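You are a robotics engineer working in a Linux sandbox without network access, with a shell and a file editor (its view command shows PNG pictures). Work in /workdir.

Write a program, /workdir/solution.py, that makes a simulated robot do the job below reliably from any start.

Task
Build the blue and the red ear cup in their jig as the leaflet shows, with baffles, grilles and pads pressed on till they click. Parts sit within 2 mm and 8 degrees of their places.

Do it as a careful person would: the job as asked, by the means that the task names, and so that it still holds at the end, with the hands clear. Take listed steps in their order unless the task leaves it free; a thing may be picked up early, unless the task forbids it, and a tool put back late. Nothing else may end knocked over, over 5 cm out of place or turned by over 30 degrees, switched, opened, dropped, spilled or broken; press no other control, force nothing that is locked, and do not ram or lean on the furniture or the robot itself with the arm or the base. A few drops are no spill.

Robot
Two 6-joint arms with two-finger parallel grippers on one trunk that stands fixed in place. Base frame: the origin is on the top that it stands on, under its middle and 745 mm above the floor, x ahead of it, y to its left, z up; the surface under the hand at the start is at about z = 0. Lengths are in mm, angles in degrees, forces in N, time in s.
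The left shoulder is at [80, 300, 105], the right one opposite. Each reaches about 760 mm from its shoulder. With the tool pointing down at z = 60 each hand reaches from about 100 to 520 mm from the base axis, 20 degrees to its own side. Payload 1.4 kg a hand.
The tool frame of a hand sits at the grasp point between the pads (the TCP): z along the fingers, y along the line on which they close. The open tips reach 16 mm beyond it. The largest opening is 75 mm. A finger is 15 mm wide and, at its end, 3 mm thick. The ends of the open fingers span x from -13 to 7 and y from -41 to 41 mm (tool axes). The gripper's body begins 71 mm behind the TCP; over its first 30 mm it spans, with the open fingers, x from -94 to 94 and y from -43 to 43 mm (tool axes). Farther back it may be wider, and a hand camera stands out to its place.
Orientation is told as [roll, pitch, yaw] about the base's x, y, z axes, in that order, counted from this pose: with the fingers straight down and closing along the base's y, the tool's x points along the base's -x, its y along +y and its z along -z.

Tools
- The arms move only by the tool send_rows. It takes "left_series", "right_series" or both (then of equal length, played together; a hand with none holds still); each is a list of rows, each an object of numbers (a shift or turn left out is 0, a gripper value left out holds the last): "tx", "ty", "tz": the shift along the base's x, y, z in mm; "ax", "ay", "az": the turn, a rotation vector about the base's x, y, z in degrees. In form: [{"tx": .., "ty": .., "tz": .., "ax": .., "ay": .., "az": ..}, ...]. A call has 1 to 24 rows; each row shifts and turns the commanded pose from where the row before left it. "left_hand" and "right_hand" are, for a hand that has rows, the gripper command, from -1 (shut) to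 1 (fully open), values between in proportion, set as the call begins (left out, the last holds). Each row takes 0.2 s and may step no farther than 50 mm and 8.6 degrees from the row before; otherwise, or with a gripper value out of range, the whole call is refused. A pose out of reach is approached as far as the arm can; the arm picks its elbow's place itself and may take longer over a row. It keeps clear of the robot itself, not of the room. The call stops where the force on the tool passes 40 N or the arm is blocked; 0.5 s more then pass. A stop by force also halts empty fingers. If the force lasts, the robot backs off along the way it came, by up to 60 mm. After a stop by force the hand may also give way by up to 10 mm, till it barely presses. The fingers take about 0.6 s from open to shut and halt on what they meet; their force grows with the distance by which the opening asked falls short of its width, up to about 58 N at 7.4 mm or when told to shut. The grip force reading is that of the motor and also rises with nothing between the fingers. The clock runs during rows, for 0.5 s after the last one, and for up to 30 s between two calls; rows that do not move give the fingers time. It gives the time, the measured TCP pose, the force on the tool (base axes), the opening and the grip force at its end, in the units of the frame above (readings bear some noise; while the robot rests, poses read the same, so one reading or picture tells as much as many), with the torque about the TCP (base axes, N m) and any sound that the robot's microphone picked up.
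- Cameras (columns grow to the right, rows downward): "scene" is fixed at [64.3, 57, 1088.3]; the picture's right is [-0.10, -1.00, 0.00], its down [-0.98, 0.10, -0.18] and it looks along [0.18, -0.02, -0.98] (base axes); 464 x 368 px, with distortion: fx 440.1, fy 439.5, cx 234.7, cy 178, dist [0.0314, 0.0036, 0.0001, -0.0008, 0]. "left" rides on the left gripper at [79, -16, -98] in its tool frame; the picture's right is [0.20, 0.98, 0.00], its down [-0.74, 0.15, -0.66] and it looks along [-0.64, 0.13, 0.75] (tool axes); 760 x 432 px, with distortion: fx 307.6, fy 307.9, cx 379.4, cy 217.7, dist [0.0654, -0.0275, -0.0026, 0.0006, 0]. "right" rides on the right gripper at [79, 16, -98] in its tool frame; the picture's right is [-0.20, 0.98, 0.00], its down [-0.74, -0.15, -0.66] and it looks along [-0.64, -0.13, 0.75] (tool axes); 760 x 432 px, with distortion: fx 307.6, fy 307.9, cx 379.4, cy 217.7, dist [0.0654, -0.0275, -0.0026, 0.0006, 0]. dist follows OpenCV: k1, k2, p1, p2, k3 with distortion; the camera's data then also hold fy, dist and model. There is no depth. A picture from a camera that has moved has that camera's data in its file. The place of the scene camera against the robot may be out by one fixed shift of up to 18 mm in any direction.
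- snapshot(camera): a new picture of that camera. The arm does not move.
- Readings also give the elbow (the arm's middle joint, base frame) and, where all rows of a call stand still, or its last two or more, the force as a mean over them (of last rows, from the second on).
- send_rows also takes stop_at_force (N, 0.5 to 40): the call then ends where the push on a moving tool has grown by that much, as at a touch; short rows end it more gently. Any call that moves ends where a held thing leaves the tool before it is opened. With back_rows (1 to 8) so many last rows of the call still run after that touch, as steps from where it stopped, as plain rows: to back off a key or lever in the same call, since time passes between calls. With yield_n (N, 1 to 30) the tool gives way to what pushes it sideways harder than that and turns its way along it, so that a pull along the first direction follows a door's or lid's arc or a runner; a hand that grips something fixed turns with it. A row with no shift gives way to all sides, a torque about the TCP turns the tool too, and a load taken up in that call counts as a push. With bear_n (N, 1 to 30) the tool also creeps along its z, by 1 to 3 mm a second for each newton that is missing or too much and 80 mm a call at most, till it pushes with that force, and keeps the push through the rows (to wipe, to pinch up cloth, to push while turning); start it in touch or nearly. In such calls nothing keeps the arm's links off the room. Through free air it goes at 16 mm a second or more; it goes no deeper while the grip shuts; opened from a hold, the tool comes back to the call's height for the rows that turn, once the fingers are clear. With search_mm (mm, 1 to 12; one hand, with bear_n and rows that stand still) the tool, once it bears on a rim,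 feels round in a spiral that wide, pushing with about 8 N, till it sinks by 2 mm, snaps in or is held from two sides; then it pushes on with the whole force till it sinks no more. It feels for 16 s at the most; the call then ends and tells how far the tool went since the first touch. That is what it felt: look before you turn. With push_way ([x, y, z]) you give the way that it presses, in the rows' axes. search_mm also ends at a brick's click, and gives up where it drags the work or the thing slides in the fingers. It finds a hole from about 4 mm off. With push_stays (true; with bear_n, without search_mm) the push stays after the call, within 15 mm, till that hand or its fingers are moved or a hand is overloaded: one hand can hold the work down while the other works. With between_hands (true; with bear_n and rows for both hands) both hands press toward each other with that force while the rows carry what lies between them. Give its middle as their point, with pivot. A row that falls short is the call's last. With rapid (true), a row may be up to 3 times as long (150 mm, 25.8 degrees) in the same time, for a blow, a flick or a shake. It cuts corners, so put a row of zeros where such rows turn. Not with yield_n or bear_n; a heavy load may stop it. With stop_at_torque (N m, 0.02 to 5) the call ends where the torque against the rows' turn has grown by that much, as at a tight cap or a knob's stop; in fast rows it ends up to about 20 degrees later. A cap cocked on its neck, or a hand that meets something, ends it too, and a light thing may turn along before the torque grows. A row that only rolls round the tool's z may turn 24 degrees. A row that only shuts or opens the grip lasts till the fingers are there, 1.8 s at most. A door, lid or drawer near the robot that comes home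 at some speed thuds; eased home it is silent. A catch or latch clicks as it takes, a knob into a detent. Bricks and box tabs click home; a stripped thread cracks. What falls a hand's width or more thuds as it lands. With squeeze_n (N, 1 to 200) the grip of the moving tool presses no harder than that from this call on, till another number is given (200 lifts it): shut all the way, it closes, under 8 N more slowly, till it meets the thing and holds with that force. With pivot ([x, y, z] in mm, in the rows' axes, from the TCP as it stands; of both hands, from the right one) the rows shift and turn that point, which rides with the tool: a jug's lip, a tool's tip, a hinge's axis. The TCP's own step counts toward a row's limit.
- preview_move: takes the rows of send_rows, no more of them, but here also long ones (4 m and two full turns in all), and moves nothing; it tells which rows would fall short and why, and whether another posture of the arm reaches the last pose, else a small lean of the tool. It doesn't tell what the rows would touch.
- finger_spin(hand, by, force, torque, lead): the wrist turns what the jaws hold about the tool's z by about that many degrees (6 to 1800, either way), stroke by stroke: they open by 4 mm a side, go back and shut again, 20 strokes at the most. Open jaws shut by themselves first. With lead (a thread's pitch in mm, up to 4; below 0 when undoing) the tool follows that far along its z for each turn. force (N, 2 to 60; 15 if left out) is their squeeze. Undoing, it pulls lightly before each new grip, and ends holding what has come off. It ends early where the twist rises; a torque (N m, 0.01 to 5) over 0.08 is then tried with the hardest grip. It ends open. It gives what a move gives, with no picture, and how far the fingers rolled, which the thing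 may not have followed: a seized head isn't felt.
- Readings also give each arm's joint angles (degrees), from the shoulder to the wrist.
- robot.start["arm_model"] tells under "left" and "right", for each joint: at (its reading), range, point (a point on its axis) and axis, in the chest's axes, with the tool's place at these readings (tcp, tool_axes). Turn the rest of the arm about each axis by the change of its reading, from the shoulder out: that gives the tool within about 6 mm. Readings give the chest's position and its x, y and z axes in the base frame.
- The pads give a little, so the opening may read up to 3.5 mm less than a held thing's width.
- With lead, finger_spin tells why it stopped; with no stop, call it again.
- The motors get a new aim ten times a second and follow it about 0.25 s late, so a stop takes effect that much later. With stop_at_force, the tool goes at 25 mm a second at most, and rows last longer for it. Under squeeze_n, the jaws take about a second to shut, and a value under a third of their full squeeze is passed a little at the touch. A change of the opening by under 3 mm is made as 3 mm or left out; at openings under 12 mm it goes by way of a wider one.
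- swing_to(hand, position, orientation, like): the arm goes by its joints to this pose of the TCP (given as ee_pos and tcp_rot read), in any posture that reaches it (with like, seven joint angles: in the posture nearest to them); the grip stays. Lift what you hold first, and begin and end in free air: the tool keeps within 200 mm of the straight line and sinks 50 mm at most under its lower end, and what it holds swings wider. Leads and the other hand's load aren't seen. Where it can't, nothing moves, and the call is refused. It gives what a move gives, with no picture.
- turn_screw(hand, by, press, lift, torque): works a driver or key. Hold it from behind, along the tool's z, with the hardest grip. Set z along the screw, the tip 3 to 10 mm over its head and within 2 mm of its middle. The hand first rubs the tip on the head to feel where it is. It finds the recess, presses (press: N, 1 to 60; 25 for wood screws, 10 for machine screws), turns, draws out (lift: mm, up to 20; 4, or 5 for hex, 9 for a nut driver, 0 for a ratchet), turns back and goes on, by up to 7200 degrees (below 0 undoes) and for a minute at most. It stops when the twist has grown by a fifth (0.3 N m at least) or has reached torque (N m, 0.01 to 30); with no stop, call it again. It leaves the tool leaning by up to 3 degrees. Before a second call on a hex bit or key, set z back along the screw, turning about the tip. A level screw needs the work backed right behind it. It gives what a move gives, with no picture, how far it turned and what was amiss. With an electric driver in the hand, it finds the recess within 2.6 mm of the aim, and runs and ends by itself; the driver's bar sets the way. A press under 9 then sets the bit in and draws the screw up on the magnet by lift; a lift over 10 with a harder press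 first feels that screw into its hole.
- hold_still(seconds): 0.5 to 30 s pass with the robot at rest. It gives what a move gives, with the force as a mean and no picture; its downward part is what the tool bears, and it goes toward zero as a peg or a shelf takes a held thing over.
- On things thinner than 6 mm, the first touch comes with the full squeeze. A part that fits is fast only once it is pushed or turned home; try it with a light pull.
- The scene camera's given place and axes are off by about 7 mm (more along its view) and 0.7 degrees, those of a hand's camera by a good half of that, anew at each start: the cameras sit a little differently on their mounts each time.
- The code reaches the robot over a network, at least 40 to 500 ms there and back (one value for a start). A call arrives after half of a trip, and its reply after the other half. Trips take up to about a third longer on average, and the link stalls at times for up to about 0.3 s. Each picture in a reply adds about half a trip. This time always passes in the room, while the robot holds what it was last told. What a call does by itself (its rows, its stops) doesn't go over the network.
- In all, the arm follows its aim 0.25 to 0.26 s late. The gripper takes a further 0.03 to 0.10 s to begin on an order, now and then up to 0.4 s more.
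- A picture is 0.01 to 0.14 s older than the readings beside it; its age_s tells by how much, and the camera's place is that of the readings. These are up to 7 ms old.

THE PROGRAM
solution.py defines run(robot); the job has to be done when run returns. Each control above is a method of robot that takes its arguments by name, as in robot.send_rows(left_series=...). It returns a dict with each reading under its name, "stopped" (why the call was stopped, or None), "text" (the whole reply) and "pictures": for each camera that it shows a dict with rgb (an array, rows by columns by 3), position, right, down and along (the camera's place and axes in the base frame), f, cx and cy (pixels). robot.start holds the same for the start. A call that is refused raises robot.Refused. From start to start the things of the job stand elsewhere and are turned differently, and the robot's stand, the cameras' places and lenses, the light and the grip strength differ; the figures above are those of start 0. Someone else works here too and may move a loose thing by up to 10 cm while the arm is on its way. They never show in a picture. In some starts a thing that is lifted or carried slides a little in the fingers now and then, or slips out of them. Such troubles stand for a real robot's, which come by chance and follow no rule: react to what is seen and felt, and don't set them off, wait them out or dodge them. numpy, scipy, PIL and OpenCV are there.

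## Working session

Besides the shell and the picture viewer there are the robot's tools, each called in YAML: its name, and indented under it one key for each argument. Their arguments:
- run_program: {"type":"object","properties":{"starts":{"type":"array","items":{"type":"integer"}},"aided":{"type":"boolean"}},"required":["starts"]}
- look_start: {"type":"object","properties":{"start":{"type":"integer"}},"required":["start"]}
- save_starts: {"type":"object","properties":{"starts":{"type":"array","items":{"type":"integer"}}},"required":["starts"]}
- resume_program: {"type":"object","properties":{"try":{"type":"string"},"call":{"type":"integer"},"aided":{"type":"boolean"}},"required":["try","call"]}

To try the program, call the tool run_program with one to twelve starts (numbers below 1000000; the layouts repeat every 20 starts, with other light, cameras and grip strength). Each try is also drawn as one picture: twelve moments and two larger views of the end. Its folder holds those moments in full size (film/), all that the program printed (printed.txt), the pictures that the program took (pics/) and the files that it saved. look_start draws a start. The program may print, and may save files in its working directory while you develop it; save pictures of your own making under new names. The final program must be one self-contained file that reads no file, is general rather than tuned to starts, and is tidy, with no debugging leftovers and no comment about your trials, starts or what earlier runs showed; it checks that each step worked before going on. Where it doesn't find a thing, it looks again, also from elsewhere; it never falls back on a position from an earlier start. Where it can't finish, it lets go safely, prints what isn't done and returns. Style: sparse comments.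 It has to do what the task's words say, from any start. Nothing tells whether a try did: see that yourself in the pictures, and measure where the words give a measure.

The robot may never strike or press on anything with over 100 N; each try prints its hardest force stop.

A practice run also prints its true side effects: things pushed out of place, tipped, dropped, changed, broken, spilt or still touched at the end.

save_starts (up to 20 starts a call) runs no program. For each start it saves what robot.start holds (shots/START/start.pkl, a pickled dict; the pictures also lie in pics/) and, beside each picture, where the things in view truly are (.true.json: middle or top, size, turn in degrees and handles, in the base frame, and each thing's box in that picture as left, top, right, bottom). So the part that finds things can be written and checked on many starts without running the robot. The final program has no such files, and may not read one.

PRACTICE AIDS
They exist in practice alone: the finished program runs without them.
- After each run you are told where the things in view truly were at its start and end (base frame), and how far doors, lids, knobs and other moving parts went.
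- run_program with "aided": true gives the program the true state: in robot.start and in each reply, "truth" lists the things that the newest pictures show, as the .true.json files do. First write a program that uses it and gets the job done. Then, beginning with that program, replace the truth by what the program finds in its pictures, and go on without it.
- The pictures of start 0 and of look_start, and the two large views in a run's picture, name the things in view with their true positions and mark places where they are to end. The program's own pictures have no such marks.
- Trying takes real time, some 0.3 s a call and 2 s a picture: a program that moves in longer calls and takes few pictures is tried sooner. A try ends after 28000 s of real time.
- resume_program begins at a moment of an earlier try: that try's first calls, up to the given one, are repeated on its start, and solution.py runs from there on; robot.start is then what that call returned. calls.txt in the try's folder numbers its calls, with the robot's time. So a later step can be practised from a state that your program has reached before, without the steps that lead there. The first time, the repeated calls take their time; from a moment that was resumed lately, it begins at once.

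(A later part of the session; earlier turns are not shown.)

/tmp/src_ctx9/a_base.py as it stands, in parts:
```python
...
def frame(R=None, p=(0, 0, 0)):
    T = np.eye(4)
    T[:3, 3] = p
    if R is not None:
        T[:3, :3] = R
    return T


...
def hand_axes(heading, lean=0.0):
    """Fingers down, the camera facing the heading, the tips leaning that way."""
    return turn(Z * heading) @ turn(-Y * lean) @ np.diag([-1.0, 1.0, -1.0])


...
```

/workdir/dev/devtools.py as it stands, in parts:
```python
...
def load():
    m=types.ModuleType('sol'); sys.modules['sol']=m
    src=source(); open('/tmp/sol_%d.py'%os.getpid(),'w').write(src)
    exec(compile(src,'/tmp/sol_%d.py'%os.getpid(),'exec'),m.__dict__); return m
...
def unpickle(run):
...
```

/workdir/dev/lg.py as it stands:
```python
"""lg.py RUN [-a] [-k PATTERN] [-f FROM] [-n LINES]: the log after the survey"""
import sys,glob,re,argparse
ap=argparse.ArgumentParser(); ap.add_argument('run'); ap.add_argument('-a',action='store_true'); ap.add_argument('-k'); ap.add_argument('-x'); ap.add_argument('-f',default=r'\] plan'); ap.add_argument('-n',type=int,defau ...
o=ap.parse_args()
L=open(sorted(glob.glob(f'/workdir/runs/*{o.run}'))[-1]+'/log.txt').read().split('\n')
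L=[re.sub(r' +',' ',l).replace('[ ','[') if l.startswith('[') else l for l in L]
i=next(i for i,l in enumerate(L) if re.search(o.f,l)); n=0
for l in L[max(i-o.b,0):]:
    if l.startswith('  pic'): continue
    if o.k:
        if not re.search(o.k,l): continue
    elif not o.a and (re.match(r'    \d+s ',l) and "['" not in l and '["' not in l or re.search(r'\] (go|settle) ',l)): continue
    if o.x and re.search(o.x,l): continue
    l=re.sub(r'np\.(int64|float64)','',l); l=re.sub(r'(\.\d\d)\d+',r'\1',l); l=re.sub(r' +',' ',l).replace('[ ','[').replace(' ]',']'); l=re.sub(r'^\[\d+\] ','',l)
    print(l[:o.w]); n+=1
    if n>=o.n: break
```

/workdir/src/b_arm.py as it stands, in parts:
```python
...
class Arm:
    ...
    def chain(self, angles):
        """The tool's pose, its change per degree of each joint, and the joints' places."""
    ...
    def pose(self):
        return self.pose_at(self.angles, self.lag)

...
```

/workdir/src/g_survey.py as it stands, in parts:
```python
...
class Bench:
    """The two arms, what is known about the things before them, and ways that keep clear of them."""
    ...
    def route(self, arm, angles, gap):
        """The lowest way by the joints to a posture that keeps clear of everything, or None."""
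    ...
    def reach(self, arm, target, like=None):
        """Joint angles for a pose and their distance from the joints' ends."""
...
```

View /tmp/v.png

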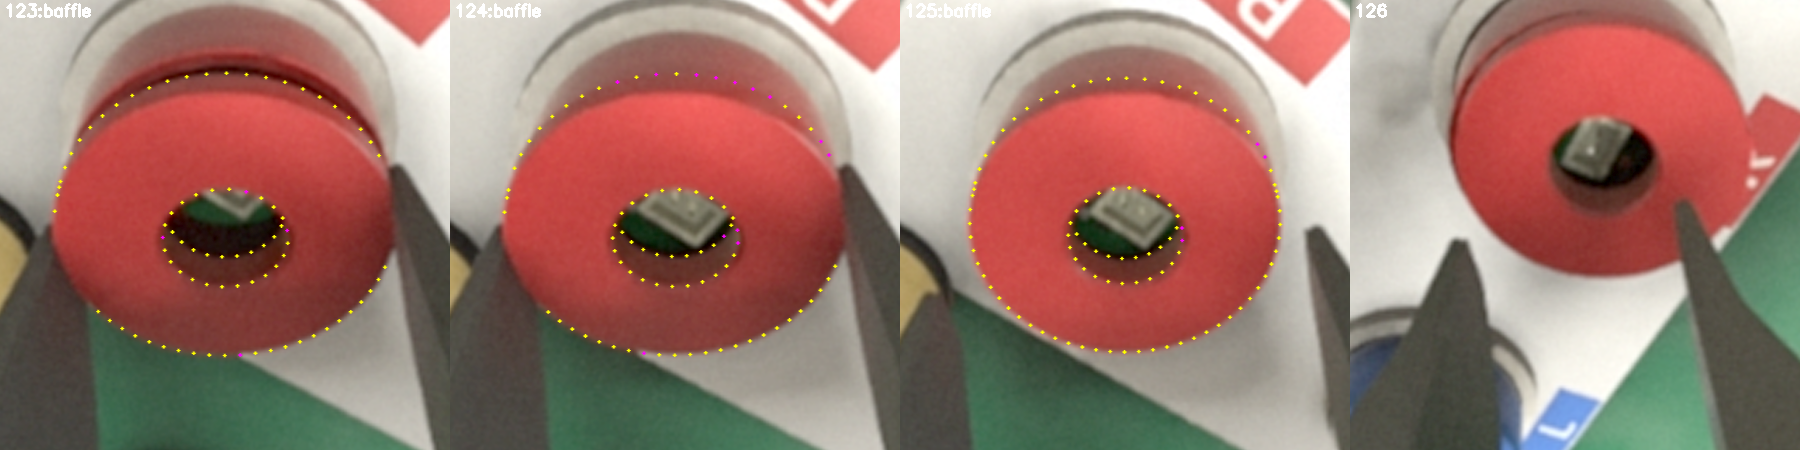

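```bash
cd /workdir; python dev/lg.py 036_start65 -f 'plan grille red' -n 48 -w 170 -x 'anchor|sight shell|held'; python dev/lg.py 036_start65 -f 'plan driver blue' -n 12 -a -w 330;
```

```text
plan grille red [317. -283. 16.] 1.9 ('right', (0), 4)
 sight grille pic 166 agr 0.58 at [317.8 -282.7 15.7] tilt 2.2 moved [0.8 0.7 -0.3] TRUE [317.0, -285.0, 16.0] t0 y-90.0
 sight grille pic 167 agr 0.59 at [317.8 -283.3 15.4] tilt 1.9 moved [0. -0.6 -0.3] TRUE [317.0, -285.0, 16.0] t0 y-90.0
 sight grille pic 167 agr 0.46 at [315.9 -282.1 18.6] tilt 2.6 moved [-0. 0.1 -0.1] TRUE [317.0, -285.0, 16.0] t0 y-90.0
 sight grille pic 167 agr 0.67 at [319.3 -284. 13.2] tilt 1.7 moved [-0.4 -0.9 0.5] TRUE [317.0, -285.0, 16.0] t0 y-90.0
miss [0.3 -0.6 -0.2 0.1 0.8 -1.1]
gripped grille 45 43.9
 sight grille pic 168 agr 0.75 at [317.3 -284.6 35.1] tilt 1.7 moved [-0. -0. 0.1] TRUE [317.0, -285.0, 36.0] t0 y-90.0
 sight grille pic 168 agr 0.76 at [317.7 -284.7 34.6] tilt 1.1 moved [0.4 -0.1 -0.4] TRUE [317.0, -285.0, 36.0] t0 y-90.0
 sight grille pic 169 agr 0.90 at [294.4 15.9 67.4] tilt 0.3 moved [0. 0. -0.] TRUE [293.0, 17.0, 67.0] t2 y-37.0
 sight grille pic 169 agr 0.91 at [294.6 16.1 67.1] tilt 0.8 moved [0.2 0.2 -0.3] TRUE [293.0, 17.0, 67.0] t2 y-37.0
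 sight grille pic 170 agr 0.92 at [297.2 12.8 50.5] tilt 0.6 moved [-0.1 -0. 0.1] TRUE [296.0, 13.0, 50.0] t2 y-37.0
 sight grille pic 170 agr 0.92 at [297.2 12.8 50.6] tilt 0.7 moved [-0.1 -0.1 0.2] TRUE [296.0, 13.0, 50.0] t2 y-37.0
 sight grille pic 171 agr 0.94 at [297.7 12.5 47.3] tilt 0.3 moved [0. 0.1 -0.1] TRUE [296.0, 13.0, 48.0] t1 y-37.0
 sight grille pic 171 agr 0.94 at [297.8 12.6 47.2] tilt 0.5 moved [0.1 0.1 -0.2] TRUE [296.0, 13.0, 48.0] t1 y-37.0
aim [0. 0. 0.] [-0.26 -0.41 0.] 6.72 0.3
 sight grille pic 172 agr 0.93 at [298. 12.8 47.4] tilt 0.4 moved [0. 0. -0.] TRUE [296.0, 13.0, 48.0] t1 y-37.0
 sight grille pic 172 agr 0.94 at [298.1 12.9 47.3] tilt 0.6 moved [0.1 0.1 -0.1] TRUE [296.0, 13.0, 48.0] t1 y-37.0
aim [0. 0. 0.] [0.1 -0.08 0.] 6.76 0.4
dipped 5.13 [-3.7 -6. -0.7]
dipped 1.16 [-4.9 -7. 1.7]
dipped -0.0 [-2.3 -4. 1.9]
 sight grille pic 173 agr 0.11 at [298.5 13. 41.5] tilt 0.8 moved [0.7 0.2 0.2] TRUE [297.0, 14.0, 47.0] t6 y-34.0
 sight grille pic 173 agr 0.54 at [298.5 14.8 44.2] tilt 3.8 moved [0.9 2.2 2.9] TRUE [297.0, 14.0, 47.0] t6 y-34.0
 sight grille pic 173 agr 0.31 at [299.3 14.8 39.] tilt 3.2 moved [1.2 1.8 1.7] TRUE [297.0, 14.0, 47.0] t6 y-34.0
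 sight grille pic 173 agr 0.54 at [299.1 15.1 43.2] tilt 6.6 moved [1.6 2.7 2.2] TRUE [297.0, 14.0, 47.0] t6 y-34.0
 sight grille pic 173 agr 0.64 at [300.2 15.5 42.5] tilt 8.8 moved [1.8 2.3 1.1] TRUE [297.0, 14.0, 47.0] t6 y-34.0
 sight grille pic 173 agr 0.21 at [298. 11.5 41.7] tilt 24.7 moved [1.3 0. 1.2] TRUE [297.0, 14.0, 47.0] t6 y-34.0
 sight grille pic 173 agr 0.49 at [299.7 13.1 40.6] tilt 21.2 moved [0.9 -1. -0.8] TRUE [297.0, 14.0, 47.0] t6 y-34.0
 sight grille pic 173 agr 0.01 at [298.4 12.9 33.6] tilt 0.5 moved [0.5 -0.1 0.3] TRUE [297.0, 14.0, 47.0] t6 y-34.0
slid [-3.1 -0. -1.2 -3.1 7.5 0.5] [0.43 0.54 0.26 0.51 0.61 0.15 0.43 -0.09]
sunk grille 0 [1.99 2.63 1.91] 8.8
 sight grille pic 174 agr 0.66 at [297.3 12.7 47.4] tilt 0.2 moved [-0. -0.1 0.] TRUE [294.0, 11.0, 52.0] t4 y-33.0
 sight grille pic 174 agr 0.98 at [296.1 11.7 50.7] tilt 4.0 moved [-1. -1. 3.3] TRUE [294.0, 11.0, 52.0] t4 y-33.0
slid [0.8 0. -3.5 0.9 -3.8 0.1] [0.79 0.98]
aim [0. 0. 0.] [-1.94 -1.45 0.] 10.07 4.0
 sight grille pic 175 agr 0.97 at [297.7 12.6 48.] tilt 0.1 moved [-0.1 -0. 0.1] TRUE [295.0, 13.0, 49.0] t1 y-34.0
 sight grille pic 175 agr 0.96 at [297.5 12.5 48.3] tilt 0.2 moved [-0.3 -0.2 0.4] TRUE [295.0, 13.0, 49.0] t1 y-34.0
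aim [0. 0. 0.] [-0.19 -0.3 0.] 7.24 0.2
dipped 0.92 [-4.5 -6.2 2.5]
dipped -0.11 [-3. -4.5 2.7]
 sight grille pic 176 agr 0.97 at [296.5 12.7 47.] tilt 0.4 moved [-0. 0. 0.] TRUE [294.0, 13.0, 48.0] t1 y-34.0
 sight grille pic 176 agr 0.96 at [296.3 12.6 47.3] tilt 0.7 moved [-0.2 -0.1 0.3] TRUE [294.0, 13.0, 48.0] t1 y-34.0
sunk grille 1 [-1.26 0.11 6.37] 0.3
regained right [0. 0. 0.] [0.02 -0. 0. -0.02 0.03 -0.02]
 sight grille pic 177 agr 0.98 at [297. 12.6 47.7] tilt 0.9 moved [-0.1 -0. 0.1] TRUE [295.0, 12.0, 49.0] t1 y-32.0
 sight grille pic 177 agr 0.97 at [296.7 12.4 48.1] tilt 1.3 moved [-0.4 -0.3 0.5] TRUE [295.0, 12.0, 49.0] t1 y-32.0
aim [-0.5 -0.4 0.] [-0.45 0.1 0.] 6.93 0.8
plan driver blue [471. 41. 6.] 3.1 ('left', (0), 13)
go right [232. -420. 140.] 9.44 None
 736s r n14 tip [271.6 -356.8 130.7] F [4.7 -1. 3.] gap 35.3 
 737s r n4 tip [236.8 -377.2 126.3] F [4.4 0. 2.9] gap 35.3 
go right [236. -376. 140.] 11.68 16
 739s l n4 tip [230.1 418.7 126.1] F [-1.9 -1.1 -3.2] gap 53.9 {'left_hand': 0.43} 
 742s l n14 tip [475. 107.9 77.5] F [-9.3 3.4 -3.4] gap 53.9 {'left_hand': 0.43} 
 743s l n5 tip [474.1 49.7 63.4] F [-0.8 -0.6 1.5] gap 53.9 {'left_hand': 0.43} ['left hand out of reach, approached as far as the arm can: row 2 (row 2: joint 4 at its end (1 is at the shoulder); short by 12.0 mm and 1.0 degrees)']
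regained left [0. 0. 0.] [-0.09 -0.4 1.19 -0.22 0.04 -0.11]
TROUBLE the left arm was stopped (out of reach)
plan driver blue [471. 41. 6.] 4.3 ('left', (300), 17)
 757s l n12 tip [471.9 43. 42.6] F [10.4 -6.5 1.6] gap 53.9 {'left_hand': 0.43} 
```

```bash
cd /workdir; python dev/lg.py 036_start65 -f 'plan pad red' -n 9 -a -w 130; python dev/lg.py 036_start66 -f 'plan board blue' -n 9 -a -w 130;  python dev/lg.py 036_start66 -f 'plan driver blue' -n 75 -w 170 -x 'anchor|sight shell|held' | tail -62
```

```text
plan pad red [179. -159. 9.] 1.0 ('left', (285), 9)
go left [178. -158. 59.] 7.23 None
go left [178. -158. 51.] 9.59 None
go left [178. -158. 43.] 11.78 None
TROUBLE there is no clear way to a pad
 1223s r n4 tip [233.8 -375.9 124.6] F [-1.2 0.9 -2.7] gap 72.1 {'right_hand': 0.91} 
plan pad red [179. -159. 9.] 1.1 ('right', (105), 4)
 1226s l n12 tip [230.1 420.6 124.8] F [5.1 2. 2.] gap 71.6 
go left [232. 420. 140.] 5.70 10
plan board blue [133. 185. 9.] 2.9 ('right', 0, 9)
go right [133. 184. 66.] 4.64 None
go right [133. 184. 58.] 7.51 None
go right [133. 184. 50.] 10.03 None
TROUBLE there is no clear way to a board
 483s r n3 tip [297.3 -134.9 60.2] F [-0.6 -1.3 -4.] gap 23.9 
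plan board blue [133. 185. 9.] 3.0 ('left', 180, 4)
 487s r n12 tip [230.9 -421.3 122.8] F [0.5 1.1 -3.7] gap 23.9 
go right [232. -420. 140.] 7.12 10
dipped 3.81 [-2.6 -2.2 2.4]
dipped 0.11 [-3.9 -4.4 4.1]
 sight driver pic 139 agr 0.77 at [298.8 -35.7 42.2] tilt 0.5 moved [0. 0. 0.1] TRUE [298.0, -37.0, 43.0] t1 y-3.0
 sight driver pic 139 agr 0.77 at [299.1 -35.5 41.9] tilt 0.3 moved [0.3 0.3 -0.3] TRUE [298.0, -37.0, 43.0] t1 y-3.0
felt -0.85 0.7 [1.7 -3.9 6.2] [0.47 0.38 -0.8]
 sight driver pic 140 agr 0.81 at [297.5 -31.4 45.4] tilt 0.7 moved [0.2 0.1 -0.3] TRUE [297.0, -32.0, 46.0] t1 y-3.0
 sight driver pic 140 agr 0.73 at [297.1 -31. 46.] tilt 2.7 moved [-0.2 0.7 0.3] TRUE [297.0, -32.0, 46.0] t1 y-3.0
aim [0. 0. 0.] [-0.26 -0.02 0.] 9.76 0.6
dipped 6.4 [-1.8 -0.9 0.3]
dipped 1.69 [-4.2 -4.2 1.9]
dipped -0.03 [-3.4 -3.8 2.8]
 sight driver pic 141 agr 0.79 at [297.1 -32. 37.3] tilt 1.8 moved [0.3 0.1 -0.2] TRUE [296.0, -33.0, 37.0] t2 y-3.0
 sight driver pic 141 agr 0.82 at [297.5 -31.6 36.5] tilt 1.1 moved [0.8 0.6 -1.] TRUE [296.0, -33.0, 37.0] t2 y-3.0
sunk driver 0 [-0.45 -0.36 1.54] 1.8
 sight driver pic 142 agr 0.71 at [297.3 -31.4 36.3] tilt 0.3 moved [0.2 0.5 0.4] TRUE [296.0, -33.0, 38.0] t5 y-3.0
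 sight driver pic 142 agr 0.93 at [297.5 -31.4 36.7] tilt 4.6 moved [0.7 0.1 -1.3] TRUE [296.0, -33.0, 38.0] t5 y-3.0
 sight driver pic 142 agr 0.93 at [297.5 -31.5 36.7] tilt 4.6 moved [1.2 0.4 -0.8] TRUE [296.0, -33.0, 38.0] t5 y-3.0
rests driver [0.7 0.06 0.74] 4.6 -0.56 1.84 0
 sight driver pic 143 agr 0.53 at [296.7 -31.6 36.6] tilt 0.1 moved [-0.3 0.3 0.6] TRUE [296.0, -33.0, 38.0] t5 y-3.0
 sight driver pic 143 agr 0.92 at [296.5 -31.2 36.9] tilt 4.7 moved [-0.4 0.2 -1.] TRUE [296.0, -33.0, 38.0] t5 y-3.0
 sight driver pic 143 agr 0.93 at [296.5 -31. 36.6] tilt 4.5 moved [-1.1 0.4 -0.1] TRUE [296.0, -33.0, 38.0] t5 y-3.0
rests driver [-0.4 0.46 0.68] 4.5 -0.54 2.95 0
 sight driver pic 144 agr 0.76 at [297.2 -32. 36.5] tilt 0.2 moved [0.1 -0.1 0.6] TRUE [296.0, -33.0, 38.0] t5 y-3.0
 sight driver pic 144 agr 0.96 at [297.3 -32.2 37.2] tilt 4.1 moved [0.5 -0.6 -0.8] TRUE [296.0, -33.0, 38.0] t5 y-3.0
 sight driver pic 144 agr 0.95 at [297.4 -32.3 37.] tilt 4.5 moved [1.1 -1.2 0.4] TRUE [296.0, -33.0, 38.0] t5 y-3.0
rests driver [0.54 -0.64 1.23] 4.1 -0.0 1.14 0
dipped 4.13 [-3.5 -3.5 1.9]
dipped 0.29 [-3.7 -4.5 3.2]
press 2 [-0.5 -0.1 -0.3 -1. 0.8 0.2] [-3. -1.6 2.3]
press 4 [-0.3 0.2 -0. -0.9 0.7 0.1] [0.5 0.6 7.1]
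 sight driver pic 146 agr 0.79 at [297.6 -31.4 36.5] tilt 0.3 moved [0.5 0.5 0.5] TRUE [296.0, -33.0, 38.0] t5 y-4.0
 sight driver pic 146 agr 0.97 at [297.6 -31.6 36.8] tilt 4.3 moved [0.5 -0.1 -1.1] TRUE [296.0, -33.0, 38.0] t5 y-4.0
 sight driver pic 146 agr 0.97 at [297.6 -31.6 36.7] tilt 4.4 moved [0. 0.5 -0.5] TRUE [296.0, -33.0, 38.0] t5 y-4.0
rests driver [0.58 -0.14 0.75] 4.4 -0.28 2.49 0
 sight driver pic 147 agr 0.54 at [296.9 -31.5 36.4] tilt 0.1 moved [-0.2 0.4 0.5] TRUE [296.0, -33.0, 38.0] t5 y-4.0
 sight driver pic 147 agr 0.90 at [296.9 -31.4 37.3] tilt 4.8 moved [-0.2 0. -0.7] TRUE [296.0, -33.0, 38.0] t5 y-4.0
 sight driver pic 147 agr 0.91 at [296.9 -31.2 37.] tilt 4.7 moved [-0.8 0.3 0.3] TRUE [296.0, -33.0, 38.0] t5 y-4.0
rests driver [-0.2 0.19 1.07] 4.7 -0.03 2.88 0
dipped 3.37 [-3.1 -2.1 3.8]
dipped 0.35 [-5.7 -3.7 2.8]
press 4 [0.5 -0.4 0.1 -0.9 1. -0.1] [-1.9 -2.8 6.2]
press 8 [0.8 -0.7 0. -0.8 1. -0.2] [2.8 4. 15.8]
press 12 [0.6 -0.5 -0.1 -0.7 0.8 -0.2] [-0.1 0.6 19.1]
 sight driver pic 149 agr 0.90 at [298.1 -32. 36.7] tilt 0.4 moved [0.9 -0.1 0.7] TRUE [296.0, -33.0, 37.0] t4 y-5.0
 sight driver pic 149 agr 0.93 at [297.9 -32.2 36.8] tilt 3.2 moved [0.5 -0.5 -1.1] TRUE [296.0, -33.0, 37.0] t4 y-5.0
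 sight driver pic 149 agr 0.93 at [298. -32.2 36.6] tilt 3.4 moved [0.9 -0.8 -0.4] TRUE [296.0, -33.0, 37.0] t4 y-5.0
rests driver [0.93 -0.11 0.71] 0.4 0.05 2.61 0
 sight driver pic 150 agr 0.64 at [297.5 -31.6 36.2] tilt 0.2 moved [0.4 0.3 0.2] TRUE [296.0, -33.0, 37.0] t4 y-5.0
 sight driver pic 150 agr 0.91 at [297.5 -31.6 36.7] tilt 3.7 moved [0.2 0.1 -1.2] TRUE [296.0, -33.0, 37.0] t4 y-5.0
 sight driver pic 150 agr 0.91 at [297.7 -31.4 36.4] tilt 3.4 moved [-0.6 0.4 -0.3] TRUE [296.0, -33.0, 37.0] t4 y-5.0
rests driver [0.17 0.06 0.78] 3.7 0.3 2.17 0
TROUBLE a driver does not sit well in the blue cup
plan driver blue [298. -32. 37.] 5.3 ('left', (45), 4)
 sight driver pic 151 agr 0.91 at [297.8 -30.9 36.2] tilt 3.6 moved [0.3 0.6 -0.5] TRUE [296.0, -33.0, 37.0] t4 y-5.0
 sight driver pic 152 agr 0.89 at [297.1 -31.9 36.3] tilt 3.1 moved [-0.6 -0.9 0.1] TRUE [296.0, -33.0, 37.0] t4 y-5.0
 sight driver pic 152 agr 0.87 at [296.5 -32.5 37.8] tilt 4.2 moved [-0.1 -0.3 -1.4] TRUE [296.0, -33.0, 37.0] t4 y-5.0
 sight driver pic 152 agr 0.81 at [298.3 -31. 34.1] tilt 1.7 moved [-0.6 -1.2 0.9] TRUE [296.0, -33.0, 37.0] t4 y-5.0
miss [-0.6 0.4 0.6 0.3 0.8 0.6]
gripped driver 40 38.5
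 sight driver pic 153 agr 0.21 at [299.9 -29.3 54.1] tilt 2.9 moved [0.4 -0.2 0.1] TRUE [300.0, -30.0, 57.0] t4 y-4.0
 sight driver pic 153 agr 0.81 at [301.6 -27.6 55.7] tilt 3.1 moved [2.2 1.4 1.7] TRUE [300.0, -30.0, 57.0] t4 y-4.0
 sight driver pic 153 agr 0.24 at [300.2 -29. 52.2] tilt 0.6 moved [0.9 0.3 2.1] TRUE [300.0, -30.0, 57.0] t4 y-4.0
```

```bash
cd /workdir; cat > /tmp/a.py <<'E'
import sys; sys.path.insert(0,'dev')
import devtools as D, numpy as np
m=D.load(); np.set_printoptions(precision=1,suppress=True,linewidth=200)
d=D.unpickle('036_start65'); b=d['bench']; L,R=b.arms
for s,aim,before,ang,F,M,t in d['sends']:
    if s=='left' and (735<t<745 or 1160<t<1223): print(round(t),aim,ang)
def state(t0):
    for s,aim,before,ang,F,M,t in d['sends']:
        if t<t0: a=L if s=='left' else R; a.angles=ang; a.aim=aim; a.local=np.eye(4); a.held=None
def allowed(self,aims):
    for a in aims: print('   ',a,self.chain(a)[0][:3,3])
    print(); return False
m.Arm.allowed=allowed
state(1222.5); b.parts=[p for p in b.parts if p.kind!='pad']
pc=m.Bench.posture_clears
def posture_clears(s,arm,a,g,room):
    r=pc(s,arm,a,g,room)
    if not r: print('blocked',a,arm.chain(a)[0][:3,3])
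    return r
m.Bench.posture_clears=posture_clears
yaw=[s for s in d['sights'] if s[1]=='pad']
for h in (-75,-60,-45,-90,-105):
    T=m.frame(m.hand_axes(h,9),(178,-158,59)); a,mg=b.reach(L,T); print(h,a,mg)
T=m.frame(m.hand_axes(-75,9),(178,-158,59)); a,mg=b.reach(L,T); print(R.pose[:3,3]); b.route(L,a,72)
E
python /tmp/a.py 2>&1 | tail -70
```

```text
    [70.6 50.5 43.9 80.6 89.5  0.4] [ 207.8 -124.7   71. ]
    [74.8 54.4 38.3 81.2 89.5  0.5] [ 179.6 -148.3   63.8]

    [41.1 23.4 82.3 77.  90.  -0.3] [302.8  88.9 100.8]
    [45.3 27.4 76.1 78.1 89.9 -0.2] [301.3  56.4 101.7]
    [49.5 31.3 70.  79.2 89.9 -0.1] [295.7  23.8 101.5]
    [53.7 35.3 63.8 80.3 89.8 -0.1] [286.   -8.5 100.4]
    [57.9 39.2 57.6 81.4 89.7  0. ] [272.1 -39.8  98.2]
    [62.1 43.2 51.5 82.5 89.7  0.1] [254.3 -69.6  95.2]
    [66.3 47.1 45.3 83.6 89.6  0.2] [232.7 -97.5  91.2]
    [70.6 51.1 39.2 84.7 89.5  0.3] [ 207.6 -122.9   86.5]
    [74.8 55.  33.  85.8 89.5  0.4] [ 179.4 -145.4   80.9]
    [74.8 52.3 39.8 79.9 89.5  0.5] [ 180.1 -150.    73.5]

    [41.1 23.3 82.1 77.2 90.  -0.3] [302.7  89.  102.2]
    [45.3 27.2 75.8 78.5 89.9 -0.2] [301.2  56.6 104.5]
    [49.5 31.  69.5 79.8 89.9 -0.2] [295.6  24.1 105.9]
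    [53.7 34.8 63.1 81.1 89.8 -0.1] [285.7  -7.9 106.4]
    [57.9 38.6 56.8 82.4 89.7  0. ] [271.8 -38.9 105.9]
    [62.1 42.5 50.5 83.6 89.7  0.1] [253.9 -68.4 104.6]
    [66.3 46.3 44.2 84.9 89.6  0.2] [232.4 -95.9 102.4]
    [70.5 50.1 37.9 86.2 89.5  0.3] [ 207.3 -120.8   99.4]
    [74.7 54.  31.6 87.5 89.5  0.4] [ 179.2 -142.9   95.6]
    [74.8 54.4 39.8 79.9 89.5  0.5] [ 179.7 -148.7   57.4]

    [35.7 16.6 84.9 80.2 90.6 -1.4] [302.1 129.4 129. ]
    [41.  22.3 79.1 81.  90.  -0.4] [300.3  91.8 121.6]
    [45.2 25.8 73.3 81.8 89.9 -0.3] [298.5  60.  123.5]
    [49.4 29.4 67.5 82.6 89.9 -0.2] [292.8  28.1 124.5]
    [53.6 33.  61.7 83.4 89.8 -0.1] [283.1  -3.5 124.8]
    [57.8 36.6 55.9 84.3 89.7 -0. ] [269.5 -34.2 124.2]
    [62.  40.1 50.1 85.1 89.7  0.1] [252.1 -63.7 123. ]
    [66.2 43.7 44.3 85.9 89.6  0.2] [231.  -91.4 121. ]
    [70.4 47.3 38.5 86.7 89.5  0.3] [ 206.5 -116.9  118.3]
    [74.6 50.8 32.7 87.5 89.4  0.4] [ 178.9 -139.8  114.9]
    [74.7 52.6 37.  83.  89.5  0.4] [ 179.7 -145.7   83.3]
    [74.8 54.4 39.8 79.9 89.5  0.5] [ 179.7 -148.7   57.4]

    [35.7 16.7 83.6 81.4 90.6 -1.4] [302.3 129.3 134. ]
    [35.6 16.  78.9 86.9 90.6 -1.5] [298.1 133.1 158.9]
    [40.9 21.3 73.8 86.9 90.  -0.5] [296.6  95.8 150.5]
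    [45.1 24.4 68.8 87.  89.9 -0.4] [294.6  65.  151.4]
    [49.3 27.6 63.8 87.1 89.9 -0.3] [288.9  33.9 151.8]
    [53.5 30.7 58.8 87.1 89.8 -0.2] [279.4   2.8 151.7]
    [57.7 33.9 53.8 87.2 89.7 -0.1] [266.3 -27.6 151.1]
    [61.9 37.  48.8 87.3 89.6  0. ] [249.5 -57.  150. ]
    [66.1 40.2 43.7 87.3 89.6  0.1] [229.2 -85.  148.4]
    [70.3 43.3 38.7 87.4 89.5  0.2] [ 205.4 -111.2  146.3]
    [74.5 46.4 33.7 87.5 89.4  0.3] [ 178.6 -135.1  143.8]
    [74.6 49.1 36.7 84.1 89.4  0.4] [ 179.7 -142.3  111.4]
    [74.7 51.7 38.3 82.  89.5  0.4] [ 179.9 -146.3   84.6]
    [74.8 54.4 39.8 79.9 89.5  0.5] [ 179.7 -148.7   57.4]

    [35.7 14.1 84.7 79.8 90.6 -1.4] [303.5 128.7 141.8]
    [35.5 10.8 80.9 83.6 90.6 -1.5] [299.1 132.8 174.1]
    [35.4  7.5 77.2 87.5 90.6 -1.6] [291.6 139.  205.4]
    [40.7 12.9 72.4 87.5 90.  -0.6] [291.6 101.7 198.4]
    [44.9 16.3 67.5 87.5 89.9 -0.5] [289.8  71.6 200.2]
    [49.1 19.7 62.7 87.5 89.9 -0.4] [284.4  41.  201.2]
    [53.3 23.1 57.9 87.5 89.8 -0.3] [275.4  10.5 201.4]
    [57.5 26.4 53.1 87.5 89.7 -0.1] [262.9 -19.6 200.9]
    [61.7 29.8 48.3 87.5 89.6 -0. ] [246.7 -48.9 199.6]
    [65.9 33.2 43.5 87.5 89.5  0.1] [227.1 -76.9 197.7]
    [70.1 36.6 38.7 87.5 89.5  0.2] [ 204.1 -103.2  195. ]
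    [74.3 39.9 33.9 87.5 89.4  0.3] [ 178.  -127.4  191.7]
    [74.4 43.5 36.5 84.6 89.4  0.4] [ 179.9 -137.8  154.7]
    [74.6 47.1 37.6 83.  89.4  0.4] [ 180.5 -143.8  122.7]
    [74.7 50.8 38.7 81.5 89.5  0.4] [ 180.4 -147.4   90.2]
    [74.8 54.4 39.8 79.9 89.5  0.5] [ 179.7 -148.7   57.4]
```

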